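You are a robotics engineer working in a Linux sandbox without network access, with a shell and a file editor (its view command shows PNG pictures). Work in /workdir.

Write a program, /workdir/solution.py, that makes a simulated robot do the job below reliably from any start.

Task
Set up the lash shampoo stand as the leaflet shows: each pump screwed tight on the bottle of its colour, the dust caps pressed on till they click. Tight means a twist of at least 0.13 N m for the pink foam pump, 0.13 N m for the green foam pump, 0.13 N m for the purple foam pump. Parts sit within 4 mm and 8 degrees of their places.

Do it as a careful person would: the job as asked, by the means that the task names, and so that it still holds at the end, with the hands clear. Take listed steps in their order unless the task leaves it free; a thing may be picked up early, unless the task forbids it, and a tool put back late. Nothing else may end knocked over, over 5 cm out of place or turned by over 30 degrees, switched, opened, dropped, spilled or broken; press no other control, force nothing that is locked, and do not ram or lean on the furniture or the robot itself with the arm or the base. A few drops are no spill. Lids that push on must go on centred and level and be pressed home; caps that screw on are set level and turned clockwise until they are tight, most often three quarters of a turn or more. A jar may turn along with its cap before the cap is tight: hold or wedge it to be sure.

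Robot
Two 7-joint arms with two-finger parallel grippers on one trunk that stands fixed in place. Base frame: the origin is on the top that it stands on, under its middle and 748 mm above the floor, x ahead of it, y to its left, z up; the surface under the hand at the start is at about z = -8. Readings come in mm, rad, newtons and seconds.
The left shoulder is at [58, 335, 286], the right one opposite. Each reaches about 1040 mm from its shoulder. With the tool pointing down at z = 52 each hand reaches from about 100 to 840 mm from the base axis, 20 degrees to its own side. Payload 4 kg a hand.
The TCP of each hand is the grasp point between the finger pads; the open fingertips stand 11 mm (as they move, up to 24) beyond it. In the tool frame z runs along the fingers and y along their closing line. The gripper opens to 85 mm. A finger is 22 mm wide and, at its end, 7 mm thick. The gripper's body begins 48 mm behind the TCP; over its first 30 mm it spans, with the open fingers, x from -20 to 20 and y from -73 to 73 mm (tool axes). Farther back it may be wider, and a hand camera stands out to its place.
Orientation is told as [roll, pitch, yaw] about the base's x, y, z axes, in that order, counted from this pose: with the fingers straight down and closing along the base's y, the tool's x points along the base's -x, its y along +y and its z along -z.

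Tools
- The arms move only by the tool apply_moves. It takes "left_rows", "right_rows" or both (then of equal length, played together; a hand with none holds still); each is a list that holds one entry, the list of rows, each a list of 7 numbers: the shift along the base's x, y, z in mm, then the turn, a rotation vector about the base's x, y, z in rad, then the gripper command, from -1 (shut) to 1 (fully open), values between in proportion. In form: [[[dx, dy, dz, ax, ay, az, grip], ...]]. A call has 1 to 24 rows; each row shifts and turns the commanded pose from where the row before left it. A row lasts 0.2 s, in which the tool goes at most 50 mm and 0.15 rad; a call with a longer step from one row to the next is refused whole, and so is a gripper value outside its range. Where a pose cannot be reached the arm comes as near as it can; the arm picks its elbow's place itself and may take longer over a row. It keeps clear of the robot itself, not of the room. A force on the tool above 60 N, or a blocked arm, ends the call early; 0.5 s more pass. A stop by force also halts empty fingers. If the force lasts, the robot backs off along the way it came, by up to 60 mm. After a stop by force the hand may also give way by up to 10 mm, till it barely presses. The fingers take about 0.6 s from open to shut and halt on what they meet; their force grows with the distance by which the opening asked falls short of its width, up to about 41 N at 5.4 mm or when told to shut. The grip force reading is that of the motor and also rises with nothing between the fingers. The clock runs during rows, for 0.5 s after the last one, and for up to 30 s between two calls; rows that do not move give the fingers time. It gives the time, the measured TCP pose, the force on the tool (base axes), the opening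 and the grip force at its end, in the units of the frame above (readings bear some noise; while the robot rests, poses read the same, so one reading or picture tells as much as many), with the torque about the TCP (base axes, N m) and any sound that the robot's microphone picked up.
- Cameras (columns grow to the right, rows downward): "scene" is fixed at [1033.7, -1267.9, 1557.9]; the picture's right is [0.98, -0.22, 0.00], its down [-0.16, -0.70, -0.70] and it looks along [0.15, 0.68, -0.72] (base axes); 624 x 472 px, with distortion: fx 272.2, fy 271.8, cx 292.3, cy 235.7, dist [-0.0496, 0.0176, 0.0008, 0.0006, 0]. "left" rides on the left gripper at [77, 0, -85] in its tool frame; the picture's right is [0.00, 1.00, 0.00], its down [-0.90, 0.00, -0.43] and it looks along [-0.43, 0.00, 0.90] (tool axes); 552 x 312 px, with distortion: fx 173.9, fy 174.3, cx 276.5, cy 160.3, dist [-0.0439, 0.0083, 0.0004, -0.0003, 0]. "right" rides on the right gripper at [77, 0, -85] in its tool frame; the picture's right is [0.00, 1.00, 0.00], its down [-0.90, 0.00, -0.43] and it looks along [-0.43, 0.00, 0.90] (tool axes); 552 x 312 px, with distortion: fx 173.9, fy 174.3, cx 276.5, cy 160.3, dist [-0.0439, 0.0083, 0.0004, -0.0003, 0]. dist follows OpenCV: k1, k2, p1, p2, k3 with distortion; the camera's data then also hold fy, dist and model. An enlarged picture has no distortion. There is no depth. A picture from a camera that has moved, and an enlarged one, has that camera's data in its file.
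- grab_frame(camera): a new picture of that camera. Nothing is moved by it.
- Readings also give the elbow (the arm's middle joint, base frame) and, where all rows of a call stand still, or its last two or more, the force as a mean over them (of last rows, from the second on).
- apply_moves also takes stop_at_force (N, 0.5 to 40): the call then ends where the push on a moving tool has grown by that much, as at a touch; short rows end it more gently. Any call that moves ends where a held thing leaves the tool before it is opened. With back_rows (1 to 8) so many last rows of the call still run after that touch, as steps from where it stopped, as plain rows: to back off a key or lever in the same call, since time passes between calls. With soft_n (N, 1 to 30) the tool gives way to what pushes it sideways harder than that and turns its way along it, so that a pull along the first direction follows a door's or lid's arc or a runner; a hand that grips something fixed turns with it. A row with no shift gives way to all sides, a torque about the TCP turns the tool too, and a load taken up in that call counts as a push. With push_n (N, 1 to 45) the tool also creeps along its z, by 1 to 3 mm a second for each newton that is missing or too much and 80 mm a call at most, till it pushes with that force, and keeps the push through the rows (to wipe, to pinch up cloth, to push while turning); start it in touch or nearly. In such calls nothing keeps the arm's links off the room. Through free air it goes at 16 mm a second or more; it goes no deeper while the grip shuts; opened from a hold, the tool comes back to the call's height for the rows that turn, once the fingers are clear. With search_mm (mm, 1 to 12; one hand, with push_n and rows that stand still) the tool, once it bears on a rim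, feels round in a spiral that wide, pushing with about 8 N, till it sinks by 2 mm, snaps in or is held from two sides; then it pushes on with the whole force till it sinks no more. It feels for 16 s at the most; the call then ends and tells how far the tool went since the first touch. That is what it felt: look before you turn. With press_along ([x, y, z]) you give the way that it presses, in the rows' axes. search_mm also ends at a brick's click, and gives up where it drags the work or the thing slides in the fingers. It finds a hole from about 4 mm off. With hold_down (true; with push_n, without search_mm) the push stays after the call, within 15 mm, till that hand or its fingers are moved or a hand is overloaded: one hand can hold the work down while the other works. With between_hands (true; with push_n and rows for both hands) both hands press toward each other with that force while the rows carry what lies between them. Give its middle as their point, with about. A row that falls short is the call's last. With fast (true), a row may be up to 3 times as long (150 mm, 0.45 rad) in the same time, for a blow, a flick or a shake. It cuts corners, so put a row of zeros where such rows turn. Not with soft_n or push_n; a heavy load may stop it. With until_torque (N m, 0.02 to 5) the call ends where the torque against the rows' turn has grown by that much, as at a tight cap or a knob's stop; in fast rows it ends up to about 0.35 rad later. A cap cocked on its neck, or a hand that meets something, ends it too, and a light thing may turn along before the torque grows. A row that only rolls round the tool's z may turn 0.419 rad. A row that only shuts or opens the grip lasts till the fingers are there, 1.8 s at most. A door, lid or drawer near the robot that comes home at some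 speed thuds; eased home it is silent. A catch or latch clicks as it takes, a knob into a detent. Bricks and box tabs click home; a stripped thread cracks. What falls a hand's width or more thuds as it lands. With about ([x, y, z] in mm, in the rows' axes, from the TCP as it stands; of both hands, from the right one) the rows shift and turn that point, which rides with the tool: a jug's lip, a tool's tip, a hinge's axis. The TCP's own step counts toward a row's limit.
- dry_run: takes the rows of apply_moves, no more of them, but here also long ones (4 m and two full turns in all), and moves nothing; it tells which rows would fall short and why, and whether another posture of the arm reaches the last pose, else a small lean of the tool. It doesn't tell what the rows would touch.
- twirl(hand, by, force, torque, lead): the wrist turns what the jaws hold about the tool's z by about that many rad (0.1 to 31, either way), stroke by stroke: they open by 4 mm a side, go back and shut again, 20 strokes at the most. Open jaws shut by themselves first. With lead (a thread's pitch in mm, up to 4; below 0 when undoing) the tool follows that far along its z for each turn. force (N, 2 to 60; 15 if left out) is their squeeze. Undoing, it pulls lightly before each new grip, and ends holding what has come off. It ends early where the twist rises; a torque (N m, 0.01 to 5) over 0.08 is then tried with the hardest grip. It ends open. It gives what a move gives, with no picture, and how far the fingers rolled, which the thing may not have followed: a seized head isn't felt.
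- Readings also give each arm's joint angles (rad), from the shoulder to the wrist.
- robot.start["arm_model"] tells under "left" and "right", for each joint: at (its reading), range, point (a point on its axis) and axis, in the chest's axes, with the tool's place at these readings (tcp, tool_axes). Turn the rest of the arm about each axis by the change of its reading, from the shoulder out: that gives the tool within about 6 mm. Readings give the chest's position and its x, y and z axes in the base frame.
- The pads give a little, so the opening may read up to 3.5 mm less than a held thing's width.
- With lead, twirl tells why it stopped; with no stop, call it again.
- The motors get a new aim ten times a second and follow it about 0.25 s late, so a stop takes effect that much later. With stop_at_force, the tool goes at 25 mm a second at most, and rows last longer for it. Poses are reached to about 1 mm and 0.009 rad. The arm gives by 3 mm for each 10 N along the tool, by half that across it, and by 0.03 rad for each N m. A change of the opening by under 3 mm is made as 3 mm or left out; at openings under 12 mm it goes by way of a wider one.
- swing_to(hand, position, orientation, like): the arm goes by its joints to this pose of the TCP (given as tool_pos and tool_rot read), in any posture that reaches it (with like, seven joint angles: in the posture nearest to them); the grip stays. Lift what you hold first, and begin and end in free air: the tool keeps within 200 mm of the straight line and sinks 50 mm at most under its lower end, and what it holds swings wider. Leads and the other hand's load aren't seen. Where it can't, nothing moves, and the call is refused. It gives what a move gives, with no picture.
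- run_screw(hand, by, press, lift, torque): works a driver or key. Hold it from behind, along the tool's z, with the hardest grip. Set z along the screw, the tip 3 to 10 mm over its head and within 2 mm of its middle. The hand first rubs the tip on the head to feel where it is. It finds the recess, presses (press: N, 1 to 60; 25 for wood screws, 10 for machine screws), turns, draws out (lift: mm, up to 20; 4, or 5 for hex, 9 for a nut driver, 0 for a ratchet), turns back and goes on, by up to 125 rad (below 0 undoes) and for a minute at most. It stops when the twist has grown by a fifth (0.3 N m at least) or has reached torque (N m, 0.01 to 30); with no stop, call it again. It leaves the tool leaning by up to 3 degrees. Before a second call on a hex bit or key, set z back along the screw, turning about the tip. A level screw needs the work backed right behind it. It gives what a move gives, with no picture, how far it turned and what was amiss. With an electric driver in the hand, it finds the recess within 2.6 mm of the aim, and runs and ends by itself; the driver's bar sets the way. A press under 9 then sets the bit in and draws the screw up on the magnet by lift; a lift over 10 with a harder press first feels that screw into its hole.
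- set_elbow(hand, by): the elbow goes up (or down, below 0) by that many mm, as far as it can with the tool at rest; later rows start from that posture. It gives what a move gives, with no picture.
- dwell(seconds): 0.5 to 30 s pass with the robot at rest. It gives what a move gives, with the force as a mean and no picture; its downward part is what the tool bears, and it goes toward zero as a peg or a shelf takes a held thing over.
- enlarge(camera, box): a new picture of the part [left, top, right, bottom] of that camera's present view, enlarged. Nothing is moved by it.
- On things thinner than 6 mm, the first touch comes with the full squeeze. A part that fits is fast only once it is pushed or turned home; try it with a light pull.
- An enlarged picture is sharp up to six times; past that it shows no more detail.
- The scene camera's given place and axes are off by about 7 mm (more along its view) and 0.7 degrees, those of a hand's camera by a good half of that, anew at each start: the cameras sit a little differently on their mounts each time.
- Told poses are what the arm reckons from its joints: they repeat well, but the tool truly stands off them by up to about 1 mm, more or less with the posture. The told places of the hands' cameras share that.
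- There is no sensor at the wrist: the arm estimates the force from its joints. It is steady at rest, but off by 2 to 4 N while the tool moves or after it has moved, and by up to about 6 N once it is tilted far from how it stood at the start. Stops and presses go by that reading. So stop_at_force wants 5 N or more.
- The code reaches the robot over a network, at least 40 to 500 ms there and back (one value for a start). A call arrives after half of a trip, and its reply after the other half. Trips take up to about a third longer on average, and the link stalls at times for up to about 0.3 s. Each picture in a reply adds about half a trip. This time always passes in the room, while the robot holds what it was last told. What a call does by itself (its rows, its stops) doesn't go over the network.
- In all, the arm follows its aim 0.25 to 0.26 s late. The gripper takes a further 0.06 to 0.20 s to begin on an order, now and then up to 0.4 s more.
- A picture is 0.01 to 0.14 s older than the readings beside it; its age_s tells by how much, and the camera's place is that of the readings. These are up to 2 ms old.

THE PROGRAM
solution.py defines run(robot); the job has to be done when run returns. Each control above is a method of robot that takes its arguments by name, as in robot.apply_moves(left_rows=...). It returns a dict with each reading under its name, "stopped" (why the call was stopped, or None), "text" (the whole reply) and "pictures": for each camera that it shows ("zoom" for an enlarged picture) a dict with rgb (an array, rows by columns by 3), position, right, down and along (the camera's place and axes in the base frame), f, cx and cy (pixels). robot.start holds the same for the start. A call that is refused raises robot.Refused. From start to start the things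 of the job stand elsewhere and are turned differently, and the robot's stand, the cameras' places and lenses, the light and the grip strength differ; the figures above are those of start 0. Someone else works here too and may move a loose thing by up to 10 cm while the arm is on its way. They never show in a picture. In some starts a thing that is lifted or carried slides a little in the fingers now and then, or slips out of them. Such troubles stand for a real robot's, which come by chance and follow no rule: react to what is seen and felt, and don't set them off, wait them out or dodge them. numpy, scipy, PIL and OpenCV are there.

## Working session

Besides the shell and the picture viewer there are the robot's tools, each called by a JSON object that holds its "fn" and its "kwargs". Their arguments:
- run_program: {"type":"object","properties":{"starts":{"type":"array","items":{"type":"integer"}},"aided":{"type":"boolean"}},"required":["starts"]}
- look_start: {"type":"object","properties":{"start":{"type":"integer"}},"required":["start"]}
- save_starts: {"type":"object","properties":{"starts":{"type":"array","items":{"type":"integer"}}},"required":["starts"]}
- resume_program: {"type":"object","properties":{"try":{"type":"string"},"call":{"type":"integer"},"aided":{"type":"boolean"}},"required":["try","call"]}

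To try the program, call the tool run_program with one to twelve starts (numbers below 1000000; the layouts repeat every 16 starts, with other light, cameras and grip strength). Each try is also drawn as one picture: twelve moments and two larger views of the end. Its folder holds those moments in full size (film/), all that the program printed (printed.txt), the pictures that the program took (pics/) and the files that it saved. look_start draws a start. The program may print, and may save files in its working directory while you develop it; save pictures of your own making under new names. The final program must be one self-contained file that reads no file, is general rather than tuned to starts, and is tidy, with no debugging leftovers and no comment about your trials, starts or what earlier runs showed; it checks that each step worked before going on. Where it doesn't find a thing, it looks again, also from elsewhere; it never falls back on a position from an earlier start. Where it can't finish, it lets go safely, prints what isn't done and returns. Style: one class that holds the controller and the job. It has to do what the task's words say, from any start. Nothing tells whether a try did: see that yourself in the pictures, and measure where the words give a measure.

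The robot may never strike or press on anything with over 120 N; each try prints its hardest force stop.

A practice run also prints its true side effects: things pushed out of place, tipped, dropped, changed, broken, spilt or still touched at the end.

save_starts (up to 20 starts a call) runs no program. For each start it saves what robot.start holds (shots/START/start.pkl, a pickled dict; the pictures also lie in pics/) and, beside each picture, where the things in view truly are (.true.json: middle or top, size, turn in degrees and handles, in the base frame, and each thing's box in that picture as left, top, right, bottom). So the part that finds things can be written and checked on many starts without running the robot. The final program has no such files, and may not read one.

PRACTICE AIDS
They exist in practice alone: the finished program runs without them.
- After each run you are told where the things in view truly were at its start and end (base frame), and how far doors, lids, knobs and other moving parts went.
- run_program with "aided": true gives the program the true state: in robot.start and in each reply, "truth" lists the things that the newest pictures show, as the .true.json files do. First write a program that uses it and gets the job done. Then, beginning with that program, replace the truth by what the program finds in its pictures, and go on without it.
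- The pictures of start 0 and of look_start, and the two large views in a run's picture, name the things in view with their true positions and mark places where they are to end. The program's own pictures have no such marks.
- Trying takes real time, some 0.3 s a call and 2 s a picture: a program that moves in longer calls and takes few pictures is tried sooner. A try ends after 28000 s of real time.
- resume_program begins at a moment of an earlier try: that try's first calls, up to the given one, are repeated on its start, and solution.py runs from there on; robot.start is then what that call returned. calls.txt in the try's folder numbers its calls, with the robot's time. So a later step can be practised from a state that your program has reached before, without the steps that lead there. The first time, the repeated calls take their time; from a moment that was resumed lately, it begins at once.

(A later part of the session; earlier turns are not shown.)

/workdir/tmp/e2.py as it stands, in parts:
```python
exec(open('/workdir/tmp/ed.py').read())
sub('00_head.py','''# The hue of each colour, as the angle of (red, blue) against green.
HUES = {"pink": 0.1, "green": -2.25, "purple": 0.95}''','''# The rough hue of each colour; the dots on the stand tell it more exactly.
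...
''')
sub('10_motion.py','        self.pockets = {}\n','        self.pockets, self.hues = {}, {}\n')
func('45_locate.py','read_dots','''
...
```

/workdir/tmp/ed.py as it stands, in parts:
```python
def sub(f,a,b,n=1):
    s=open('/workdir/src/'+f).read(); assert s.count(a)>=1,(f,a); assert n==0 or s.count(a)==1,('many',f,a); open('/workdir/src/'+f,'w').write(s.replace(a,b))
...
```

```bash
cd /workdir && python3 - <<'E'
s=open('tmp/e2.py').read()
i=s.index("sub('10_motion.py','        self.pockets")
s="exec(open('/workdir/tmp/ed.py').read())\n"+s[i:].replace("sub('10_motion.py','        self.pockets","sub('00_head.py','        self.pockets")
open('tmp/e2b.py','w').write(s)
E
cp -r src tmp/src_pre_e2b; python3 tmp/e2b.py; sed -n 312,400p src/00_head.py; sed -n 1,32p src/10_motion.py
```

```text
        convex = rise[k] * flare[k + 1] < flare[k] * rise[k + 1]
        edges.append(circle[faces.any(1) & (bool(shows) | (convex & ~faces.all(1)))])
        if abs(limits[k]) < rise[k] * norm(eye[:2]) and rise[k] > 2:
            share = ((np.arange(rise[k] // 2) + 0.5) / (rise[k] // 2))[:, None]
            half_angle = np.arccos(limits[k] / (rise[k] * norm(eye[:2])))
            for out in heading(np.arctan2(eye[1], eye[0]) + np.array([half_angle, -half_angle])):
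                along = rise[k] * UP + flare[k] * out
                points = stations[k] * UP + radii[k] * out + share * along
                edges.append(np.hstack([points, np.tile(unit(along), (len(share), 1))]))
    edges = np.vstack(edges)
    sight = unit(eye - edges[:, :3])
    rays = edges[:, None, :3] + np.geomspace(1, 90, 22)[:, None] * sight[:, None]
    inside = norm(rays[..., :2]) < np.interp(rays[..., 2], stations, radii) - 0.25
    return edges[~inside.any(1) & (norm(np.cross(edges[:, 3:], sight)) > 0.3)]


def edge_map(rgb):
    """Per pixel: the contrast of the edge there times the cosine and sine of twice its direction."""
    smooth = cv2.GaussianBlur(rgb.astype(np.float32), (0, 0), 1.0)
    bands = cv2.transform(smooth, np.array([[0.33, 0.34, 0.33], [0.7, -0.7, 0], [0, -0.7, 0.7]]))
    across, down = (cv2.Sobel(bands, -1, *order, scale=1 / 8) for order in ((1, 0), (0, 1)))
    light = cv2.blur(bands[..., 0], (11, 11)) + 40
    squared = np.dstack([(down ** 2 - across ** 2).sum(2), -2 * (across * down).sum(2)])
    return squared * (CONTRAST_UNIT / light / np.sqrt(norm(squared) + 1e-6))[..., None]


def squared_edges(edges):
    edges = edges.astype(np.float32)
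    return edges * np.hypot(edges[..., :1], edges[..., 1:])


def tint(rgb):
    """Per pixel: red and blue against green as one complex number, whose angle is the hue."""
    red, green, blue = np.moveaxis(np.log(rgb.astype(np.float32) + 10), -1, 0)
    return red - green + 1j * (blue - green)


def colour_map(rgb, hue):
    """Per pixel: how much it looks like a hue, from 0 to 1."""
    relative = tint(rgb) * np.complex64(np.exp(-1j * hue))
    return np.clip((np.abs(relative) - 0.16) / 0.12, 0, 1) * np.clip((0.42 - np.abs(np.angle(relative))) / 0.16, 0, 1)


def peaks(scores, apart, count):
    """Row and column of the highest local tops of a map."""
    tops = np.argwhere((scores == ndimage.maximum_filter(scores, int(2 * apart / MAP_CELL))) & (scores > 0))
    return tops[np.argsort(-scores[tuple(tops.T)])[:count]]


def sample(image, pixels):
    """Values of an image at pixels (n x m x 2); zero outside it."""
    return cv2.remap(image, pixels.astype(np.float32), None, cv2.INTER_LINEAR)


def level_freedom(shift, rise, turn=0.0, tilt=0.0):
    """The shifts and turns, one to a row, by which a thing on the table may be off."""
    sizes = np.array([shift, shift, rise, tilt, tilt, turn], float)
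    return np.diag(sizes)[sizes > 0]


def twisted(pose, twist, about):
    """A pose after a shift and a turn (six numbers) about a point."""
    axes = turn_matrix(twist[3:])
    return make_pose(about + twist[:3] - axes @ about, axes) @ pose


class LashStandJob:
    """The robot's controller and the job."""

    def __init__(self, robot):
        self.robot = robot
        self.state = dict(robot.start)
        self.arm_model = robot.start["arm_model"]
        self.opening = {hand: 85.0 for hand in HANDS}
        self.held = {hand: None for hand in HANDS}
        self.parked = set()
        self.table = SAFE_HEIGHT - 60
        self.fixed = {}
        self.parts = [Record(kind=kind, colour=colour, foot=None, axis=UP, seat=None, seen_at=None, tried=[],
                             missed_at=None, in_doubt=False, fast=False, failures=0)
                      for kind, colours in (("bottle", COLOURS), ("pump", COLOURS), ("brush", (None,) * 2), ("cap", (None,) * 3))
                      for colour in colours]
        self.pockets, self.hues = {}, {}
        self.clicks = 0
        self.field = None
        self.lenses = {hand: {key: picture[key] for key in ("f", "cx", "cy")} for hand, picture in robot.start["pictures"].items()}
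        self.camera_error = {hand: np.eye(4) for hand in HANDS}
        self.random = np.random.default_rng(0)

    # ------------------------------------------------------------------ robot

    def call(self, control, **arguments):
        reply = getattr(self.robot, control)(**arguments)
        self.state.update(reply)
        self.clicks += bool(re.search(r"heard:.*(snap|click)", reply["text"]))
        return reply

    def pose(self, hand):
        axes = Rotation.from_euler("xyz", self.state[hand + "_tool_rot"]).as_matrix() @ TOOL_DOWN
        return make_pose(self.state[hand + "_tool_pos"], axes)

    def angles(self, hand):
        return np.array(self.state[hand + "_joint angles"])

    def rows(self, hand, steps):
        grip = float(np.clip(self.opening[hand] / 42.5 - 1, -1, 1))
        return {hand + "_rows": [[[float(v) for v in step] + [grip] for step in steps]]}

    def play(self, hand, steps, **options):
        """Runs rows in as many calls as it takes and returns the last reply."""
        for chunk in np.array_split(np.asarray(steps, float), -(-len(steps) // 24)):
            reply = self.call("apply_moves", **self.rows(hand, chunk), **options)
            if reply["stopped"]:
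                break
        self.check_grip(hand)
        return reply

    def check_grip(self, hand):
        held = self.held[hand]
        if held and self.state[hand + "_opening"] < held.opening - 2.5:
            held.part.seen_at, self.held[hand] = self.pose(hand)[:3, 3], None
```

```bash
cd /workdir && cat src/20_grasp.py src/30_camera.py src/35_fit.py
```

```text
    # ------------------------------------------------------------------ planning grasps

    @staticmethod
    def part_pose(part):
        return make_pose(part.foot, axis_frame(part.axis))

    @staticmethod
    def grip_poses(grip, rolls):
        """Tool poses in a part's frame. The fingers slant from the part's axis, with the camera on either
        side, and meet the axis 'depth' beyond the TCP; at roll 0 the hand stands out along the part's x."""
        z = np.array([-np.sin(grip.slant), 0.0, -np.cos(grip.slant)])
        y = np.array([0.0, grip.side, 0.0])
        pose = make_pose(UP * grip.station - z * grip.depth, np.stack([np.cross(y, z), y, z], -1))
        return make_pose(np.zeros(3), yaw_matrix(rolls)) @ pose

    @staticmethod
    def grips(kind, holds, slants, lying, play=11.0, hands=HANDS):
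        """The ways for the hands to grip a part at these holds and slants (degrees)."""
        depths = {"bottle": (6, 11, 16), "pump": (6, 11, 16), "cap": (10, 15), "brush": (19, 22, 25)}[kind]
        for hand, (station, width, reluctance), slant, side in itertools.product(hands, holds, np.radians(slants), (1, -1)):
            for depth in (depths if width > 25 or kind == "brush" else (16, 21)) if lying else (10 if kind == "cap" else 6,):
                yield Record(hand=hand, station=station, width=width, opening=width + play, slant=slant, side=side,
                             depth=depth, cost=reluctance + 0.08 * depth)

    def rate(self, hand, poses, ways, opening, skip, load=None, least=0.8):
        """The cost of standing at each pose and of the straight ways (shifts) to and from it."""
        stops = np.stack([poses] + [shifted(poses, way * share) for way in ways for share in (0.25, 0.6, 1.0)], 1)
        strain = self.strain(self.posture(hand, stops)).max(-1).min(0)
        cost = np.full(len(poses), np.inf)
        able = np.flatnonzero(strain < 1)
        able = able[self.room(self.posture(hand, poses[able]), opening, skip, load) > least]
        gap = self.room(self.posture(hand, stops[able]), opening, skip, load)
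        gap = np.minimum(gap[:, 0], gap[:, 1:].min(1, initial=np.inf) - 1)
        tight = 3 * np.exp(-np.maximum(gap, 0) / 3) + 1.5 * np.exp(-np.maximum(gap, 0) / 12)
        cost[able] = np.where(gap > least, 2.5 * strain[able] ** 2 + tight, np.inf)
        return cost

    def rate_picks(self, grip, poses, skip):
        return grip.cost + self.rate(grip.hand, poses, [-60 * poses[:, :3, 2]], grip.opening, skip)

    def seat_options(self, hand, kind, in_hand, width, seat):
        """Tool poses that stand a held part on a seat of the stand, and their costs."""
        foot = transform(self.fixed["stand"], [seat])[0]
        poses = make_pose(foot, yaw_matrix(np.radians(np.arange(0, 360, 10.0)))) @ np.linalg.inv(in_hand)
        return poses, self.rate(hand, poses, [UP * (SEAT_WAY[kind] + SAG[kind] + MARGIN), -50 * poses[:, :3, 2]], width + 10, [])

    def rate_seating(self, grip, kind, seat):
        in_hand = np.linalg.inv(self.grip_poses(grip, 0.0))
        return self.seat_options(grip.hand, kind, in_hand, grip.width, seat)[1].min() + 1.2 * grip.slant ** 2

    @staticmethod
    def staleness(part, poses):
        """An added cost for tool poses like those that were of no use with a part."""
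        return sum(4 * np.exp(-(turn_between(poses, earlier) / 0.35) ** 2 - (norm(poses[:, :3, 3] - earlier[:3, 3]) / 25) ** 2)
                   for earlier in part.tried)

    def grasps(self, part, seat=None, play=11.0):
        """Grasps, the best first, by which a part can be put on a seat in one go; with no seat, lifted at all."""
        lying, holds = abs(part.axis[2]) < 0.7, HOLDS[part.kind]
        rolls = np.radians(np.arange(-45, 46, 7.5) if lying else np.arange(0, 360, 15.0))
        if lying:
            slants = range(30, 151, 12) if seat is None else (25, 35, 45, 55, 65, 78, 90)
        else:
            slants = (0, 12, 24, 34, 44, 55) if part.axis[2] > 0 else (125, 135, 145)
        found, seating = [], {}
        for grip in self.grips(part.kind, holds if seat is None else holds[:1], slants, lying, play):
            poses = self.part_pose(part) @ self.grip_poses(grip, rolls)
            costs = self.rate_picks(grip, poses, [part]) + (3 * rolls ** 2 if lying else 0)
            if seat is None:
                costs += 1.5 * np.arccos(np.clip(-poses[:, 2, 2], -1, 1)) ** 2
            elif np.isfinite(costs).any():
                key = grip.hand, grip.slant, grip.side
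                seating[key] = seating[key] if key in seating else self.rate_seating(grip, part.kind, seat)
                costs += seating[key]
            costs += self.staleness(part, poses)
            found += [Record(grip=grip, pose=pose, cost=cost) for pose, cost in zip(poses, costs) if np.isfinite(cost)]
        return sorted(found, key=lambda grasp: grasp.cost)

    def way_out(self, part, grasp):
        """The shifts by which a gripped part is drawn clear of what stands over it, if there are any."""
        if part.axis[2] > 0.9:
            return [unit(UP + part.axis) * (95 if part.kind == "pump" else 45)]
        hand, width = grasp.grip.hand, grasp.grip.width
        load = placed(np.linalg.inv(grasp.pose) @ self.part_pose(part), part_spheres(part.kind))
        least = min(1.0, self.room(self.posture(hand, shifted(grasp.pose, UP * 6)), width, [part], load) - 1.5)
        best, best_cost = None, np.inf
        for rise, distance in itertools.product((18, 8), (0, 25, 50, 80, 115)):
            for aside in distance * heading(np.radians(np.arange(0, 360, 30.0 if distance else 360.0))):
                corners = np.array([UP * rise, UP * rise + aside, UP * 85 + aside])
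                arm = self.posture(hand, shifted(grasp.pose, np.vstack([np.linspace(a, b, 9) for a, b in zip(corners, corners[1:])])))
                gaps = self.room(arm, width, [part], load)
                cost = distance / 40 + 3 * np.exp(-gaps.min() / 5) + 3 * np.exp(-gaps[9:].min() / 5)
                if gaps.min() > least and cost < best_cost and self.strain(arm).max(-1).min() < 1:
                    best, best_cost = list(corners), cost
        return best

    def pushes(self, part):
        """Pushes with the shut fingertips, the best first, that move a part toward free room."""
        spheres = placed(self.part_pose(part), part_spheres(part.kind))
        shifts = np.vstack([length * heading(np.radians(np.arange(0, 360, 20.0))) for length in PUSH_LENGTHS])
        moved = spheres[:, :3] + shifts[:, None, None] * np.linspace(0.25, 1, 4)[:, None, None]
        gaps = np.minimum(self.gaps(moved, [part, "floor"]) - spheres[:, 3], 20)
        headroom = np.minimum(self.gaps(part.seen_at + shifts + UP * 55, [part, "floor"]), 55)
        gains = (gaps[:, -1].mean(1) + 2 * np.minimum(gaps.min(2), 3).mean(1) + headroom / 2
                 - np.maximum(self.overhang(moved[:, -1]).max(1) + 40, 0) / 3)
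        leans = np.vstack([np.zeros(3), 0.55 * heading(np.radians(np.arange(30, 360, 60.0)))]
                          + [lean * heading(np.radians([210, 240, 270, 300, 330])) for lean in (0.85, 1.1)])
        places, found = list(itertools.product(spheres[::-2], (-0.2, 0.4), (0, 12))), []
        for rank, k in enumerate(np.argsort(-gains)):
            way = unit(shifts[k])
            for quarter, hand in itertools.product(range(4), HANDS):
                axes = yaw_matrix(np.arctan2(way[1], way[0])) @ turn_matrix(leans) @ yaw_matrix(quarter * np.pi / 2) @ TOOL_DOWN
                tips = np.array([sphere[:3] + UP * height * sphere[3] - way * (sphere[3] + (14, 10)[quarter % 2] + back)
                                 for sphere, height, back in places])
                poses = make_pose(tips[:, None] - fingertip(0) * axes[:, :, 2] + np.outer(5 * norm(leans) ** 2, way), axes).reshape(-1, 4, 4)
                ways = np.repeat([shifts[k] + way * (back + 3) for _, _, back in places], len(axes), 0)
                costs = np.add.outer([2 * height + back / 6 - sphere[3] / 8 for sphere, height, back in places], 2 * norm(leans)).ravel()
                costs += self.rate(hand, poses, [-60 * poses[:, :3, 2]], 0.0, []) + self.staleness(part, poses) - gains[k] / 4
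                able = np.isfinite(costs)
                costs[able] += self.rate(hand, poses[able], [ways[able]], 0.0, [part])
                found += [Record(hand=hand, pose=poses[i], way=ways[i], cost=costs[i]) for i in np.flatnonzero(np.isfinite(costs))]
            if rank > 5 and len(found) > 20:
                break
        return sorted(found, key=lambda push: push.cost)

    def rest_options(self, hand, seat):
        """Tool poses that set the held part down, first those on a tray nearby from where it goes on well."""
        held = self.held[hand]
        kind, station = held.part.kind, HOLDS[held.part.kind][0][0]
        spots = np.array([(x, y, self.table + 3) for x in MAP_X[::20] for y in MAP_Y[::20]])
        spots = spots[self.overhang(spots) < -55]
        spots[:, 2] += TRAY_FLOOR * (self.gaps(spots) < 0)
        turns = yaw_matrix(np.radians(np.arange(0, 360, 22.5)))
        spheres, options = part_spheres(kind), []
        for lying in (True, False) if kind in ("bottle", "cap") else (True,):
            frames = turns @ axis_frame(heading(0.0)) if lying else turns
            offsets = lying * (UP * spheres[:, 3].max() - station * frames[:, :, 2])
            rests = make_pose(spots[:, None] + offsets, frames).reshape(-1, 4, 4)
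            rests = rests[(self.gaps(transform(shifted(rests, UP * 20), spheres[:, :3])) - spheres[:, 3]).min(1) > 15]
            standing_out = -np.linalg.inv(held.in_hand)[:3, 2]
            roll = make_pose(np.zeros(3), yaw_matrix(-np.arctan2(standing_out[1], standing_out[0])))
            poses = rests @ roll @ np.linalg.inv(held.in_hand)
            costs = 0.6 * self.rate(hand, poses, [UP * 50, -50 * poses[:, :3, 2]], held.width + 10, [])
            costs += sum(norm(poses[:, :2, 3] - end[:2, 3]) for end in (self.pose(hand), self.fixed["stand"])) / 170
            costs += (self.gaps(poses[:, :3, 3] * (1, 1, 0) + UP * (self.table + 3)) > 0) * (1.0 if kind == "pump" else 4.0)
            keep = np.argsort(costs)[:min(250, np.isfinite(costs).sum())]
            onward = np.full(len(keep), 30.0)
            for grip in self.grips(kind, HOLDS[kind][:1], (40, 55, 78) if lying else (0, 30), lying):
                seating = self.rate_seating(grip, kind, seat)
                if np.isfinite(seating) and len(keep):
                    onward = np.minimum(onward, seating + self.rate_picks(grip, rests[keep] @ self.grip_poses(grip, 0.0), []))
            options += zip(costs[keep] + onward, poses[keep])
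        return [pose for _, pose in sorted(options, key=lambda option: option[0])]

    # ------------------------------------------------------------------ cameras

    def camera_pose(self, view):
        return view.told @ self.camera_error[view.hand]

    def project(self, view, points):
        """Pixels (column, row) of points in a picture; far outside it for points behind the camera."""
        pose = self.camera_pose(view)
        local = (points - pose[:3, 3]) @ pose[:3, :3]
        return local[..., :2] * view.f / np.maximum(local[..., 2:], 1e-3) + view.centre

    def rays(self, view, pixels):
        local = np.concatenate([(pixels - view.centre) / view.f, np.ones(pixels.shape[:-1] + (1,))], -1)
        return unit(local @ self.camera_pose(view)[:3, :3].T)

    def picture(self, hand, box):
        """An undistorted picture of a part of the hand camera's view."""
        shot = self.call("enlarge", camera=hand, box=[int(round(v)) for v in box])["pictures"]["zoom"]
        told = make_pose(shot["position"], np.column_stack([shot["right"], shot["down"], shot["along"]]))
        return self.prepare(Record(hand=hand, rgb=np.asarray(shot["rgb"]), f=shot["f"], told=told, tool=self.pose(hand),
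                                   centre=np.array([shot["cx"], shot["cy"]]), opening=self.state[hand + "_opening"]))

    def prepare(self, view):
        """Adds to a picture its edges and their noise, and where the fingers are in it."""
        view.edges = np.rint(edge_map(view.rgb)).astype(np.int16)
        view.noise = max(float(np.percentile(norm(view.edges[::3, ::3]), 35)), 0.002 * CONTRAST_UNIT)
        spheres = hand_spheres(view.opening)
        spheres = spheres[spheres[:, 2] > -80]
        view.fingers, view.load = placed(view.tool, spheres), placed(view.tool, self.load(view.hand))
        view.clear = np.pad(np.ones(np.subtract(view.rgb.shape[:2], 8), np.uint8), 4)
        for sphere, pixel in zip(view.fingers, self.project(view, view.fingers[:, :3])):
            radius = view.f * (1.2 * sphere[3] + 3) / ((sphere[:3] - view.told[:3, 3]) @ view.told[:3, 2])
            cv2.circle(view.clear, [int(v) for v in pixel], int(radius), 0, -1)
        return view

    def look(self, hand, target, radius):
        """A picture that is enlarged on a ball around a point."""
        lens = self.lenses[hand]
        size = np.array(PICTURE_SIZE, float)
        local = transform(np.linalg.inv(self.pose(hand) @ CAMERA_MOUNT), [target])[0]
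        middle = local[:2] / max(local[2], 20) * lens["f"] + (lens["cx"], lens["cy"])
        half = size / 2 * np.clip(2 * radius * lens["f"] / max(local[2], 20) / size[1], 1 / 6, 1)
        middle = np.clip(middle, half, size - half)
        return self.picture(hand, [*(middle - half), *(middle + half)])

    def vantages(self, hand, target, distance, sights):
        """Tool poses from which the camera sees a point clear of the fingers, their costs, and which sights they miss."""
        yaws = yaw_matrix(np.radians(np.arange(0, 360, 20.0)))
        leans = np.vstack([np.zeros(3)] + [lean * heading(np.radians(np.arange(0, 360, 45.0))) for lean in (0.3, 0.6)])
        axes = (turn_matrix(leans)[:, None] @ yaws @ TOOL_DOWN).reshape(-1, 3, 3)
        poses = np.concatenate([make_pose(target - axes @ (CAMERA_MOUNT[:3, 3] + far * SIGHT_LINE), axes)
                                for far in (distance, distance + 70)])
        cost = self.rate(hand, poses, [], 85.0, [], self.load(hand), 18.0) + np.repeat([0.0, 1.5], len(axes))
        poses, cost = poses[np.isfinite(cost)], cost[np.isfinite(cost)]
        missed = [self.hidden(eye, sights, [part for part in self.parts if part.foot is not None and norm(part.seen_at - target) < 50])
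                  for eye in (poses @ CAMERA_MOUNT)[:, :3, 3]]
        return poses, cost, np.reshape(missed, (len(poses), len(sights)))

    def look_around(self, hand, target, distance, radius, count, sights=None, by_turning=False):
        """Pictures of a place from several sides; 'by_turning' also turns the camera widely between them."""
        poses, cost, missed = self.vantages(hand, target, distance, np.array([target + 25 * UP]) if sights is None else sights)
        directions, wanted, views = poses[:, :3, :3] @ SIGHT_LINE, np.ones(missed.shape[1]), []
        for _ in range(count + 5):
            total = cost + 10 * missed @ wanted / max(wanted.sum(), 1e-9) + 0.5 * self.effort(hand, poses) + 3 * (1 + directions[:, 2])
            if len(views) == count or not np.isfinite(total).any():
                break
            best = np.argmin(total)
            alike = np.arccos(np.clip(directions @ directions[best], -1, 1))
            turned = turn_between(poses, poses[best])
            if self.travel(hand, poses[best], opening=85.0):
                views.append(self.look(hand, target, radius))
                wanted *= np.where(missed[best], 1.0, 0.4)
                cost = cost + 6 * np.exp(-(alike / 0.4) ** 2) + (10 * np.exp(-(turned / 1.3) ** 2) if by_turning else 0)
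            cost[turned < 0.5] = np.inf
        return views

    def survey(self, hand):
        """Pairs of wide pictures, and enlarged ones, from well above the hand's side of the table."""
        side, pairs, close = SIDES[hand], [], []
        for x, y, lean in SURVEY_STOPS[hand]:
            outward = np.array([x, y, 0]) - self.shoulder(hand)
            yaw = side * max(0.0, side * np.arctan2(outward[1], outward[0]) + 0.15)
            axes = yaw_matrix(yaw) @ turn_matrix([0, -lean, 0]) @ TOOL_DOWN
            stop, pair = make_pose([x, y, SAFE_HEIGHT], axes), []
            for shift, left in ((-22, 6), (22, 256)):
                if self.travel(hand, shifted(stop, shift * axes[:, 1]), opening=85.0):
                    pair.append(self.picture(hand, [0, 0, 552, 312]))
                    close.append(self.picture(hand, [left, 15, left + 290, 180]))
            pairs += [pair] if len(pair) == 2 else []
        return pairs, close

    # ------------------------------------------------------------------ fitting shapes to pictures

    @staticmethod
    def middle(kind, pose):
        return transform(pose, [UP * 0.6 * SHAPES[kind][-1][1] if kind in SHAPES else fixed_edges(kind)[:, :3].mean(0)])[0]

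    def screened(self, eye, points, skip=(), above=-np.inf):
        """Whether a fixed thing, of those that reach above a height, stands between the eye and each point."""
        way, blocked = unit(eye - points), np.zeros(points.shape[:-1], bool)
        for pose, half in self.boxes(skip):
            if pose[2, 3] + np.abs(pose[2, :3]) @ half > above:
                start, step = (points - pose[:3, 3]) @ pose[:3, :3], way @ pose[:3, :3] + 1e-9
                ends = (-half - start) / step, (half - start) / step
                blocked |= np.maximum(np.minimum(*ends).max(-1), 4) < np.minimum(np.maximum(*ends).min(-1), norm(eye - points))
        return blocked

    def hidden(self, eye, points, skip, spheres=()):
        """Whether a known thing, or one of the spheres, stands between the eye and each point."""
        way = unit(eye - points)
        spheres = np.vstack([np.reshape(spheres, (-1, 4))] + [
            placed(self.part_pose(part), part_spheres(part.kind)) for part in self.parts
            if part.foot is not None and not any(part is other for other in skip)
            and norm(part.foot - points.mean(0)) < 330])
        along = way @ spheres[:, :3].T - (way * points).sum(1)[:, None]
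        aside = cdist(points, spheres[:, :3], "sqeuclidean") - np.maximum(along, 0) ** 2
        return (aside < spheres[:, 3] ** 2).any(1) | self.screened(eye, points, skip)

    def visible_edges(self, view, kind, pose, skip):
        """Points and tangents, in the base frame, of the edges of a thing that should show in a picture."""
        eye = self.camera_pose(view)[:3, 3]
        edges = part_edges(kind, (eye - pose[:3, 3]) @ pose[:3, :3]) if kind in PROFILES else fixed_edges(kind)
        edges = np.hstack([transform(pose, edges[:, :3]), edges[:, 3:] @ pose[:3, :3].T])
        pixels = self.project(view, edges[:, :3])
        edges = edges[np.all((pixels > 4) & (pixels < np.array(view.rgb.shape[1::-1]) - 5), axis=1)]
        in_front = view.fingers if "load" in skip else np.vstack([view.fingers, view.load])
        return edges[~self.hidden(eye, edges[:, :3], [kind, *skip], in_front)] if len(edges) else edges

    def probe(self, view, edges, offsets):
        """How clearly the picture shows each edge (0 to 1) when it is moved sideways by each offset."""
        points, tangents = edges[:, :3], edges[:, 3:]
        normals = unit(np.cross(points - self.camera_pose(view)[:3, 3], tangents))
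        step = self.project(view, points + tangents) - self.project(view, points)
        angle = 2 * np.arctan2(step[:, 1:], step[:, :1])
        found = squared_edges(sample(view.edges, self.project(view, points[:, None] + offsets[:, None] * normals[:, None])))
        contrast = np.sqrt(np.maximum(found[..., 0] * np.cos(angle) + found[..., 1] * np.sin(angle), 0))
        pixel = norm(points[0] - self.camera_pose(view)[:3, 3]) / view.f
        peak = ndimage.maximum_filter1d(contrast, 2 * int(2 * pixel / (offsets[1] - offsets[0])) + 3, axis=1) + 1e-9
        return (contrast / peak) ** 4 * peak ** 2 / (peak ** 2 + (3 * view.noise) ** 2), normals

    def fit(self, kind, pose, views, freedom, skip=(), rounds=(1.0, 0.35, 0.15)):
        """Moves a thing till its edges lie on those in the pictures; returns its pose and how well they do.

        The rows of 'freedom' are the shifts and turns by which it may be off."""
        middle, score, moved = self.middle(kind, pose), 0.0, np.zeros(len(freedom))
        for scale in rounds:
            seen = [(view, self.visible_edges(view, kind, pose, skip)) for view in views]
            seen = [(view, edges) for view, edges in seen if len(edges) > 5]
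            if not seen:
                return pose, 0.0
            reach = max(2.5 * scale * (norm(freedom[:, :3]) + (40 if kind in SHAPES else 100) * norm(freedom[:, 3:])).max(), 4.0)
            offsets = np.linspace(-reach, reach, 81)
            table, normals = map(np.vstack, zip(*(self.probe(view, edges, offsets) for view, edges in seen)))
            table -= table.mean(1, keepdims=True)
            arms = np.vstack([edges[:, :3] for _, edges in seen]) - middle
            slopes = np.hstack([normals, np.cross(arms, normals)]) @ freedom.T * 40 / reach
            mean, spread = np.zeros(len(freedom)), scale ** 2 * np.eye(len(freedom))
            for blur in (3.0, 2.0, 1.2, 0.7, 0.4, 0.2):
                trials = self.random.multivariate_normal(mean, spread, 60 * len(freedom))
                columns = 40 + trials @ slopes.T
                spots = np.dstack([columns, np.broadcast_to(np.arange(len(table)), columns.shape)])
                scores = sample(ndimage.gaussian_filter1d(table, blur, axis=1), spots).mean(1)
                best = trials[np.argsort(0.004 * scores.max() * norm(moved + trials) ** 2 - scores)[:8 * len(freedom)]]
                mean, spread = best.mean(0), 0.8 * np.atleast_2d(np.cov(best.T)) + 0.2 * spread
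            pose, score = twisted(pose, mean @ freedom, middle), scores.max() * len(table) / (len(table) + 30)
            moved += mean
        return pose, score

    def edge_rays(self, view, pose):
        """The stand's edges in its own frame, and the rays in the camera's frame along which a picture shows them."""
        edges, offsets = self.visible_edges(view, "stand", pose, ()), np.linspace(-2, 2, 41)
        table, normals = self.probe(view, edges, offsets)
        best = table.argmax(1)
        clear = (table.max(1) > 0.5) & (np.abs(offsets[best]) < 1.9)
        found = edges[:, :3] + offsets[best, None] * normals
        edges = np.hstack([edges[:, :3] - pose[:3, 3], edges[:, 3:]]).reshape(-1, 3) @ pose[:3, :3]
        return edges.reshape(-1, 6)[clear], unit(transform(np.linalg.inv(self.camera_pose(view)), found))[clear]

    def calibrate(self, views):
        """Finds the stand's pose, and how each hand camera sits on its mount, from pictures of the stand."""
        for size in (5.0, 1.0):
            matches, guess = [], self.fixed["stand"]
            for view in views:
                pose, score = self.fit("stand", guess, [view], np.diag([size] * 3 + [size / 250] * 3))
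                if score > 0.3:
                    matches.append((view, *self.edge_rays(view, pose)))

            def unpack(x):
                errors = {hand: twisted(np.eye(4), x[k:k + 6] * ((1,) * 3 + (0.003,) * 3), np.zeros(3))
                          for hand, k in zip(HANDS, (0, 6))}
                return errors, twisted(guess, np.r_[x[12:15], 0, 0, x[15] * 0.01], guess[:3, 3])

            def misses(x):
                errors, stand = unpack(x)
                result = [x[:12] * 0.15]
                for view, edges, rays in matches:
                    camera = np.linalg.inv(stand) @ view.told @ errors[view.hand]
                    across = unit(np.cross(rays @ camera[:3, :3].T, edges[:, 3:]))
                    result.append(((edges[:, :3] - camera[:3, 3]) * across).sum(1))
                return np.concatenate(result)

            solution = least_squares(misses, np.zeros(16), loss="soft_l1", f_scale=0.5)
            self.camera_error, self.fixed["stand"] = unpack(solution.x)
        self.table = self.fixed["stand"][2, 3] - STAND_SIZE[2]
```

```bash
cd /workdir && cat src/38_depth.py src/40_find.py src/45_locate.py
```

```text
    # ------------------------------------------------------------------ obstacles

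    def depth_view(self, pair):
        """Depths along the view, where there is enough to see, from two pictures side by side."""
        first, second = (self.camera_pose(view) for view in pair)
        right = unit(second[:3, 3] - first[:3, 3])
        down = unit(np.cross(first[:3, 2], right))
        axes = np.stack([right, down, np.cross(right, down)], 1)
        view = Record(**vars(pair[0]))
        view.told = make_pose(first[:3, 3], axes) @ np.linalg.inv(self.camera_error[view.hand])
        rays = self.rays(view, np.dstack(np.meshgrid(np.arange(-64.0, 552), np.arange(312.0))))
        pixels = [self.project(each, pose[:3, 3] + rays) for each, pose in zip(pair, (first, second))]
        images = [sample(cv2.GaussianBlur(each.rgb, (0, 0), 0.7), where) for each, where in zip(pair, pixels)]
        matcher = cv2.StereoSGBM_create(0, 64, 5, P1=150, P2=1500, disp12MaxDiff=1, preFilterCap=31, uniquenessRatio=15,
                                        speckleWindowSize=60, speckleRange=1, mode=cv2.STEREO_SGBM_MODE_HH)
        shift = matcher.compute(*images)[:, 64:] / 16
        edges = squared_edges(sample(view.edges, pixels[0][:, 64:]))
        usable = (shift > 4) & (norm(edges) - edges[..., 0] > 2 * (4 * view.noise) ** 2)
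        usable &= cv2.erode(sample(view.clear, pixels[0][:, 64:]), np.ones((7, 7))) > 0.9
        view.depth = np.where(usable, view.f * norm(second[:3, 3] - first[:3, 3]) / np.maximum(shift, 1), 0).astype(np.float32)
        return view

    def obstacle_points(self, pairs):
        """Points above the table on which two places of the camera agree."""
        views = [self.depth_view(pair) for pair in pairs]
        clouds = []
        for view in views:
            rows, columns = np.nonzero(view.depth)
            local = np.column_stack([(np.stack([columns, rows], 1) - view.centre) / view.f, np.ones(len(rows))])
            clouds.append(transform(self.camera_pose(view), local * view.depth[rows, columns, None]))
        points = np.vstack(clouds)
        points = points[(points[:, 2] > self.table + 35) & (points[:, 2] < SAFE_HEIGHT - 30) & (norm(points[:, :2]) < 1300)]
        agree, deny = np.zeros(len(points)), np.zeros(len(points))
        for view in views:
            columns, rows = np.rint(np.clip(self.project(view, points), -1, 600)).astype(int).T
            seen = np.flatnonzero((columns >= 0) & (columns < 552) & (rows >= 0) & (rows < 312))
            depth = (points[seen] - view.told[:3, 3]) @ view.told[:3, 2]
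            found = view.depth[rows[seen], columns[seen]]
            miss = (found - depth) / (6 + (depth / 130) ** 2)
            agree[seen] += (found > 0) & (np.abs(miss) < 1)
            deny[seen] += miss > 3
        return points[(agree >= 2) & (agree > 2 * deny)]

    def map_obstacles(self, points):
        """Makes a field of distances to what stands high on the table and has no shape of its own here."""
        self.field = None
        points = points[(points[:, 2] > self.table + 55) & (self.gaps(points) > 28)]
        for name, size in (("stand", STAND_SIZE[:2] + 40), ("pump tray", TRAY_SIZE), ("bottle tray", TRAY_SIZE)):
            if name in self.fixed:
                points = points[(np.abs(transform(np.linalg.inv(self.fixed[name]), points)[:, :2]) > size / 2).any(1)]
        origin, cell, shape = np.array([-100.0, -800.0, self.table]), 8.0, (170, 230)
        cells = np.rint((points - origin) / cell).astype(int)
        cells = cells[((cells[:, :2] >= 0) & (cells[:, :2] < shape)).all(1)]
        heights, counts = np.zeros(shape), np.zeros(shape)
        np.maximum.at(heights, tuple(cells[:, :2].T), cells[:, 2] + 1)
        np.add.at(counts, tuple(cells[:, :2].T), 1)
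        heights = ndimage.grey_closing(heights * (ndimage.uniform_filter(counts, 3) > 0.7), 9)
        distance = ndimage.distance_transform_edt(np.arange(52) >= heights[..., None], cell) - cell / 2
        if heights.any():
            self.field = Record(origin=origin, cell=cell, distance=distance.astype(np.float32))

    # ------------------------------------------------------------------ finding things

    def overhead(self, views, z, colour=None):
        """A map of the edges, or of a colour, that the pictures agree on in the level plane at z."""
        grid = np.dstack([*np.meshgrid(MAP_X, MAP_Y), np.full((len(MAP_Y), len(MAP_X)), z)])
        total, weights = np.zeros(grid.shape[:2] + (1 if colour else 2,), np.float32), np.zeros(grid.shape[:2], np.float32)
        for view in views:
            rows, columns = np.nonzero(sample(view.clear, self.project(view, grid[::8, ::8])))
            if len(rows) == 0:
                continue
            window = tuple(slice(max(8 * k.min() - 8, 0), 8 * k.max() + 8) for k in (rows, columns))
            pixels = self.project(view, grid[window])
            in_sight = ~self.screened(view.told[:3, 3], grid[window][1::3, 1::3], above=z + 20)
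            weight = sample(view.clear, pixels) * unit(view.told[:3, 3] - grid[window])[..., 2] ** 3
            weight *= cv2.resize(in_sight.astype(np.float32), weight.shape[::-1])
            if colour:
                layers = colour_map(sample(cv2.blur(view.rgb, (3, 3)), pixels), self.hues[colour])[..., None]
            else:
                layers = squared_edges(edge_map(sample(view.rgb, pixels)))
                layers /= cv2.dilate(norm(layers), np.ones((5, 5)))[..., None] + (3 * view.noise) ** 2
                layers -= cv2.GaussianBlur(layers, (0, 0), 4)
            total[window] += weight[..., None] * layers
            weights[window] += weight
        return total / (weights[..., None] + 0.6)

    def sweep(self, views, edges, yaws, count, blur=0.5):
        """The level poses on the table at which the pictures show a set of level edges best."""
        reach = int(norm(edges[:, :2]).max() / MAP_CELL) + 2
        layers = cv2.split(cv2.GaussianBlur(self.overhead(views, self.table + edges[0, 2]), (0, 0), blur))
        best, best_yaw = np.zeros((2, *layers[0].shape), np.float32)
        for yaw in yaws:
            cells = np.rint(edges[:, :3] @ yaw_matrix(yaw).T / MAP_CELL).astype(int) + reach
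            angle, score = 2 * (np.arctan2(edges[:, 4], edges[:, 3]) + yaw), 0
            for layer, weights in zip(layers, (np.cos(angle), np.sin(angle))):
                kernel = np.zeros((2 * reach + 1,) * 2, np.float32)
                np.add.at(kernel, (cells[:, 1], cells[:, 0]), weights / len(edges))
                score += cv2.filter2D(layer, -1, kernel, borderType=cv2.BORDER_CONSTANT)
            best_yaw[score > best], best = yaw, np.maximum(best, score)
        return [make_pose([MAP_X[column], MAP_Y[row], self.table], yaw_matrix(best_yaw[row, column]))
                for row, column in peaks(best, 20, count)]

    def best_views(self, views, point, count):
        """The pictures that show a point largest, first those in which nothing stands before it."""
        seen = [view for view in views if sample(view.clear, self.project(view, point[None, None]))[0, 0] > 0.5]
        eyes = np.reshape([view.told[:3, 3] for view in seen], (-1, 3))
        coarseness = norm(eyes - point) / [view.f for view in seen]
        return [seen[k] for k in np.lexsort([coarseness, self.screened(eyes, point + 0 * eyes, above=point[2] + 20)])[:count]]

    def best_fit(self, kind, guesses, views, freedom, skip=()):
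        """The best fit, as pose and score, that any of several guesses leads to."""
        def fitted(guess, rounds):
            chosen = self.best_views(views, self.middle(kind, guess), 6 if kind in SHAPES else 12)
            return self.fit(kind, guess, chosen, freedom(guess) if callable(freedom) else freedom, skip, rounds)

        rough = sorted((fitted(guess, (1.0,)) for guess in guesses), key=lambda result: -result[1])
        return max((fitted(pose, (0.5, 0.2)) for pose, _ in rough[:3]), key=lambda result: result[1], default=(None, 0.0))

    def find_stand(self, views, table):
        """The stand's pose and its score, if the table's top is at about this height."""
        rise = UP * (table + STAND_SIZE[2] - self.table)
        guesses = self.sweep(views, fixed_edges("stand") + np.r_[rise, 0, 0, 0], np.radians(np.arange(0, 360, 5)), 2, 1.5)
        return self.best_fit("stand", [shifted(guess, rise) for guess in guesses], views, level_freedom(4, 4, 0.04))

    def find_trays(self, views):
        """Finds the two trays, and the rack and the brush sockets on them."""
        trays = []
        for place in self.sweep(views, rectangle(0, 0, TRAY_RIM, TRAY_SIZE), np.radians(np.arange(0, 180, 3)), 12, 1.2):
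            if len(trays) < 2 and all(norm(place[:3, 3] - other[:3, 3]) > TRAY_SIZE[0] - 10 for other in trays):
                trays.append(self.best_fit("tray", [place], views, level_freedom(3, 0, 0.025))[0])
        for kind, name in (("rack", "pump tray"), ("sockets", "bottle tray")):
            guesses = [tray @ make_pose(np.zeros(3), yaw_matrix(turn)) for tray in trays for turn in (0, np.pi)]
            if guesses:
                self.fixed[kind] = self.best_fit(kind, guesses, views, level_freedom(1.5, 0, 0.005))[0]
                trays.sort(key=lambda tray: norm(tray[:3, 3] - self.fixed[kind][:3, 3]))
                self.fixed[name] = trays.pop(0)

    def find_leaflet(self, points, views):
        """Finds the leaflet as the sloping plane that holds most points at most heights."""
        points = np.unique(np.rint((points - UP * self.table) / 6), axis=0) * 6
        layers = (points[:, 2] // 24).astype(int)

        def support(yaw):
            offsets = points @ heading(yaw + np.pi / 2) - points[:, 2] / np.tan(LEAFLET_SLOPE)
            counts = np.histogram2d(offsets, layers, (np.arange(-1300, 1301, 4), np.arange(15)))[0]
            totals = np.sqrt(ndimage.uniform_filter1d(counts, 4, axis=0).clip(0)).sum(1)
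            return totals.max(), yaw, totals.argmax() * 4 - 1300, offsets

        _, yaw, offset, offsets = max(map(support, np.radians(np.arange(0, 360, 1.5))), key=lambda found: found[0])
        along = points[np.abs(offsets - offset) < 10] @ heading(yaw)
        along = along[np.abs(along - np.median(along)) < 280]
        guess = make_pose(heading(yaw) * np.percentile(along, (1, 99)).mean() + heading(yaw + np.pi / 2) * offset
                          + UP * self.table, yaw_matrix(yaw))
        fits = [self.fit("leaflet", shifted(guess, aside * guess[:3, 0]), views, level_freedom(10, 0.5, 0.03))
                for aside in range(-90, 91, 30)]
        self.fixed["leaflet"] = max(fits, key=lambda result: result[1])[0]

    def spots(self, part, views, rest):
        """Points at which the pictures hint at a part that rests in a certain way, with a heading if they tell one."""
        station, height, rise = rest
        if part.colour:
            layer = self.overhead(views, self.table + height, part.colour)[..., 0]
            layer = cv2.GaussianBlur(layer, (0, 0), 3) - 1.6 * cv2.GaussianBlur(layer, (0, 0), 25) - 0.04
            return [(np.array([MAP_X[column], MAP_Y[row], self.table + height]), None) for row, column in peaks(layer, 25, 6)]
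        if rise == 1:
            edges = ring(0, 0, height, np.interp(station, *np.array(PROFILES[part.kind]).T[:2]))
            return [(pose[:3, 3] + UP * height, None) for pose in self.sweep(views, edges, [0.0], 30)]
        edges = part_edges(part.kind, np.array([400.0, 0.0, station]))[:, [2, 1, 0, 5, 4, 3]]
        edges = (edges - (station, 0, 0, 0, 0, 0)) * (np.sqrt(1 - rise ** 2), 1, 0, 1, 1, 0) + (0, 0, height, 0, 0, 0)
        return [(pose[:3, 3] + UP * height, np.arctan2(pose[1, 0], pose[0, 0]))
                for pose in self.sweep(views, edges, np.radians(np.arange(0, 360, 7.5)), 30)]

    @staticmethod
    def looseness(pose, size, may_lean=False):
        """The shifts and turns by which a part that rests on the table may be off."""
        if abs(pose[2, 2]) > 0.9999 and not may_lean:
            return level_freedom(size, 0.6 * size)
        return np.vstack([level_freedom(size, 0.6 * size), np.hstack([np.zeros((2, 3)), pose[:3, :2].T * 0.03 * size])])

    def likeness(self, part, pose, views):
        """One where the pictures show a part's colour, or a brush's black handle, at a pose; else less."""
        def pixels(points):
            return [sample(cv2.blur(view.rgb, (3, 3)), self.project(view, transform(pose, points)[None]))[0] for view in views]

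        if part.colour:
            collar = np.vstack([ring(0, 0, station, 12)[:, :3] for station in (73, 82)])
            return min(0.3 + 4 * max((colour_map(rgb, self.hues[part.colour]).mean() for rgb in pixels(collar)), default=0), 1.0)
        if part.kind == "brush":
            shades = zip(pixels(np.outer(range(15, 55, 5), UP)), pixels(np.outer(range(62, 95, 4), UP)))
            return np.clip(max(((np.median(tip) + 10) / (np.median(handle) + 10) for handle, tip in shades), default=0) - 0.8, 0.3, 1.0)
        return 1.0

    def steadiness(self, part, pose):
        """One where known things bear a part on both sides of its middle and it doesn't reach into them; else less."""
        spheres = part_spheres(part.kind)
        gaps = self.gaps(transform(pose, spheres[:, :3]), [part]) - spheres[:, 3]
        beside = (spheres[:, 2] - 0.6 * SHAPES[part.kind][-1][1]) * norm(pose[:2, 2])
        floating = max(gaps[beside < 12].min(), gaps[beside > -12].min())
        sunk = -gaps.min() if pose[2, 2] < 0.9 else 0
        return np.clip(1.4 - max(floating, sunk - 3) / 10, 0.5, 1.0)

    def credit(self, part, pose, views):
        """A factor for the score of a part's edges at a pose."""
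        return self.likeness(part, pose, views) * self.steadiness(part, pose)

    def is_other(self, part, point):
        """Whether a point that was spotted lies within some other part, but for the pump under a cap."""
        pumps = [other for other in self.parts if part.kind == "cap" and other.kind == "pump" and other.fast]
        return self.gaps(point, [part, "floor", *pumps, *self.fixed]) < 1

    def search(self, part, views, rests, near, reach=1200):
        """Poses, with scores and the best first, at which the pictures may show a part; those far from a point count less."""
        found = []
        for rest in rests:
            station, height, rise = rest
            spots = [(point, yaw) for point, yaw in self.spots(part, views, rest) if norm((point - near)[:2]) < reach
                     and self.gaps(point - UP * 12 * (height < 40 and rise == 1), self.parts) > -3 and not self.is_other(part, point)]
            for point, yaw in spots[:4 if part.colour else 12]:
                yaws = [0.0] if abs(rise) == 1 else np.radians(np.arange(0, 360, 24)) if yaw is None else (yaw, yaw + np.pi)
                axes = heading(np.array(yaws)) * np.sqrt(1 - rise ** 2) + UP * rise
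                guesses = [make_pose(point - station * axis, axis_frame(axis)) for axis in axes]
                pose, score = self.best_fit(part.kind, guesses, views, lambda pose: self.looseness(pose, 4), [part])
                score *= self.credit(part, pose, self.best_views(views, point, 6)) * np.interp(norm(point - near), (200, 600), (1, 0.6))
                found.append((pose @ CAP_FLIP if part.kind == "cap" and pose[:3, 2] @ part.axis < -0.5 else pose, score))
                if part.colour and score > 2 * SEEN:
                    return found[-1:]
        return list(distinct(sorted(found, key=lambda result: -result[1]), lambda result: result[0], 8, 25))

    # ------------------------------------------------------------------ keeping track of things

    def survey_table(self):
        surveys = [self.survey(hand) for hand in sorted(HANDS, key=lambda hand: hand in self.parked)]
        return [first + second for first, second in zip(*surveys)]

    def close_views(self, target, distance, radius, count, sights=None):
        """Pictures of a place from several sides, by the hand that is better placed for it."""
        views = []
        for hand in sorted(HANDS, key=lambda hand: norm(target - self.shoulder(hand)) + 170 * (hand in self.parked)):
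            if len(views) < count:
                views += self.look_around(hand, target, distance, radius, count - len(views), sights)
        return views

    def get_bearings(self):
        """Surveys the table, calibrates the cameras on the stand, and finds all that stands there."""
        for hand in HANDS:
            self.move(hand, shifted(self.pose(hand), UP * max(SAFE_HEIGHT - self.pose(hand)[2, 3], 0)))
        pairs, close = self.survey_table()
        wide = [view for pair in pairs for view in pair]
        self.fixed, self.field = {}, None
        pose, score = max((self.find_stand(wide, table) for table in (-10.0, 0.0)), key=lambda result: result[1])
        if score < HINT:
            raise Trouble("the stand is nowhere to be seen")
        self.fixed["stand"] = pose
        above = self.best_views(close, pose[:3, 3], 16)
        self.calibrate(above)
        points = self.obstacle_points(pairs)
        self.find_leaflet(points, wide)
        self.map_obstacles(points)
        around = [view for hand in HANDS[::-1] for view in self.look_around(hand, self.fixed["stand"][:3, 3], 245, 95, 5, by_turning=True)]
        self.calibrate(around + above)
        self.read_dots(around + above)
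        points = self.obstacle_points(pairs)
        self.field = None
        self.find_leaflet(points, wide)
        self.find_trays(close)
        doubtful = self.find_parts(close)
        self.map_obstacles(points)
        for part in doubtful:
            with contextlib.suppress(Trouble):
                self.locate(part, everywhere=False)

    def read_dots(self, views):
        """Gives each colour the hue of its dot on the stand, and the pocket behind that dot."""
        tints = []
        for dot in transform(self.fixed["stand"], [(x, y, 0) for x, y in DOTS]):
            seen = [tint(sample(cv2.blur(view.rgb, (3, 3)), self.project(view, dot[None, None]))) for view in self.best_views(views, dot, 12)]
            tints.append(np.median(np.real(seen)) + 1j * np.median(np.imag(seen)))
        order = max(itertools.permutations(COLOURS), key=lambda order: np.cos(np.angle(tints) - [HUES[colour] for colour in order]).sum())
        self.pockets = dict(zip(order, POCKETS))
        self.hues = {colour: np.clip(hue - 0.05, HUES[colour] - 0.25, HUES[colour] + 0.25) for colour, hue in zip(order, np.angle(tints))}

    def find_parts(self, views):
        """Finds the loose parts in the survey's pictures; returns those that need a closer look."""
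        doubtful = []
        for _, alike in itertools.groupby(self.parts, self.name):
            found = None
            for part in alike:
                tray = self.fixed.get("pump tray" if part.kind in ("pump", "cap") else "bottle tray", self.fixed["stand"])
                part.foot, part.seen_at = None, tray[:3, 3]
                found = found or self.search(part, views, RESTS[part.kind][:3 if part.kind == "pump" else 1], part.seen_at)
                free = (result for result in found if self.gaps(self.middle(part.kind, result[0]), list(self.fixed)) > 0)
                pose, score = next(free, (None, 0.0))
                if score > HINT:
                    self.note(part, pose)
                if score < SEEN + 0.03:
                    doubtful.append(part)
        return doubtful

    def note(self, part, pose):
        part.foot, part.axis, part.seen_at = pose[:3, 3], pose[:3, 2], self.middle(part.kind, pose)

    def recognise(self, part, pose, views, size=4.0):
        """How well the pictures show a part at about a pose; if well enough, notes just where."""
        pose, score = self.fit(part.kind, pose, views, self.looseness(pose, size, may_lean=True), [part])
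        if abs(pose[2, 2]) > 0.96:
            upright = make_pose(np.zeros(3), axis_frame(UP * np.sign(pose[2, 2])))
            upright = shifted(upright, self.middle(part.kind, pose) - self.middle(part.kind, upright))
            upright, upright_score = self.fit(part.kind, upright, views, self.looseness(upright, 2.0), [part], (0.6, 0.2))
            if upright_score > 0.85 * score:
                pose, score = upright, upright_score
        score *= self.credit(part, pose, views)
        if score > SEEN:
            self.note(part, pose)
        return score

    def inspect(self, part, pose):
        """Looks closely whether a part is at about a pose, and whether the loose ones round it still are at theirs."""
        middle = self.middle(part.kind, pose)
        views = self.close_views(middle, 215, 85, 2, transform(pose, part_spheres(part.kind)[:, :3]) + 12 * UP)
        score = self.recognise(part, pose, views)
        if score < (SEEN if part.kind == "cap" else SURE):
            for found, found_score in self.search(part, views, RESTS[part.kind], middle, 70)[:1]:
                score = max(score, self.recognise(part, found, views, 2.0)) if found_score > score else score
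        for other in self.parts:
            if score > SEEN and other is not part and other.foot is not None and other.seat is None:
                other_pose = self.part_pose(other)
                in_view = [len(self.visible_edges(view, other.kind, other_pose, [other])) > 55 for view in views]
                if all(in_view) and self.recognise(other, other_pose, views, 2.0) <= SEEN:
                    other.in_doubt = True
        return score > SEEN

    def scan(self, point):
        """Wide pictures of the table round a point, from sides that leave little of it hidden."""
        point = np.r_[point[:2], self.table + 30]
        floor = np.vstack([ring(*point, radius)[::4, :3] for radius in range(15, 130, 25)])
        return self.close_views(point, 310, 170, 4, floor[self.gaps(floor, self.parts) > 3])

    def locate(self, part, everywhere=True):
        """Finds a part: where it was last seen, else round there, else anywhere on the table or under the rack."""
        part.in_doubt = False
        if part.foot is not None and self.inspect(part, self.part_pose(part)):
            return
        part.foot, part.seat = None, None
        scans = [lambda: self.scan(part.seen_at), lambda: self.survey_table()[1],
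                 lambda: self.scan(self.middle("rack", self.fixed.get("rack", self.fixed["stand"])))]
        for scan in scans if everywhere else scans[:1]:
            views = scan()
            found = self.search(part, views, RESTS[part.kind], part.seen_at)
            if not found or found[0][1] < SURE:
                found = sorted(found + self.search(part, views, ODD_RESTS[part.kind], part.seen_at), key=lambda result: -result[1])
            if any(score > HINT / 2 and self.inspect(part, pose) for pose, score in found[:3]):
                return
        raise Trouble(f"the {self.name(part)} is nowhere to be seen")

    def confirm(self, part, hand):
        """A last look at a part from just before the grasp; returns the level shift by which it was off."""
        pose = self.part_pose(part)
        view = self.look(hand, part.seen_at, 0.55 * SHAPES[part.kind][-1][1] + 15)
        across, up, along = axis_frame(unit(part.seen_at - view.told[:3, 3])).T
        freedom = np.array([[*(1.5 * across), 0, 0, 0], [*(1.5 * up), 0, 0, 0], [0, 0, 0, *(0.02 * along)]])
        found, score = self.fit(part.kind, pose, [view], freedom[:2 + (abs(part.axis[2]) < 0.9999)], [part])
        if score > 0.8 * SEEN and norm(found[:3, 3] - part.foot) < 7:
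            self.note(part, found)
        elif len(self.visible_edges(view, part.kind, pose, [part])) > 40:
            unchanged = part.missed_at is not None and norm(part.missed_at - part.foot) < 4
            part.missed_at = part.foot
            if not unchanged:
                raise Trouble(f"the {self.name(part)} is no longer where it was")
        return (part.seen_at - self.middle(part.kind, pose)) * (1, 1, 0)

    def check_stand(self, hand):
        """Looks where the stand is now and takes the seated parts along; returns by how far it has moved."""
        before = self.fixed["stand"]
        pose, score = self.fit("stand", before, [self.look(hand, before[:3, 3], 115)], level_freedom(1.5, 0, 0.012))
        if score < SEEN:
            views = self.look_around(hand, before[:3, 3], 300, 170, 3)
            pose, score = self.fit("stand", before, views, level_freedom(4, 0, 0.03))
            if score < SEEN:
                pose, score = self.find_stand(views, self.table)
            if score < HINT:
                raise Trouble("the stand is no longer to be seen")
        self.fixed["stand"] = shifted(pose, UP * (before[2, 3] - pose[2, 3]))
        for part in self.parts:
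            if part.seat is not None:
                self.note_seated(part, part.seat)
        corners = [(-POCKETS[0][0], 0, 0), (POCKETS[0][0], 0, 0)]
        return norm(transform(self.fixed["stand"], corners) - transform(before, corners)).max()

    def note_seated(self, part, seat):
        part.seat = seat
        self.note(part, make_pose(transform(self.fixed["stand"], [seat])[0], np.eye(3)))
```

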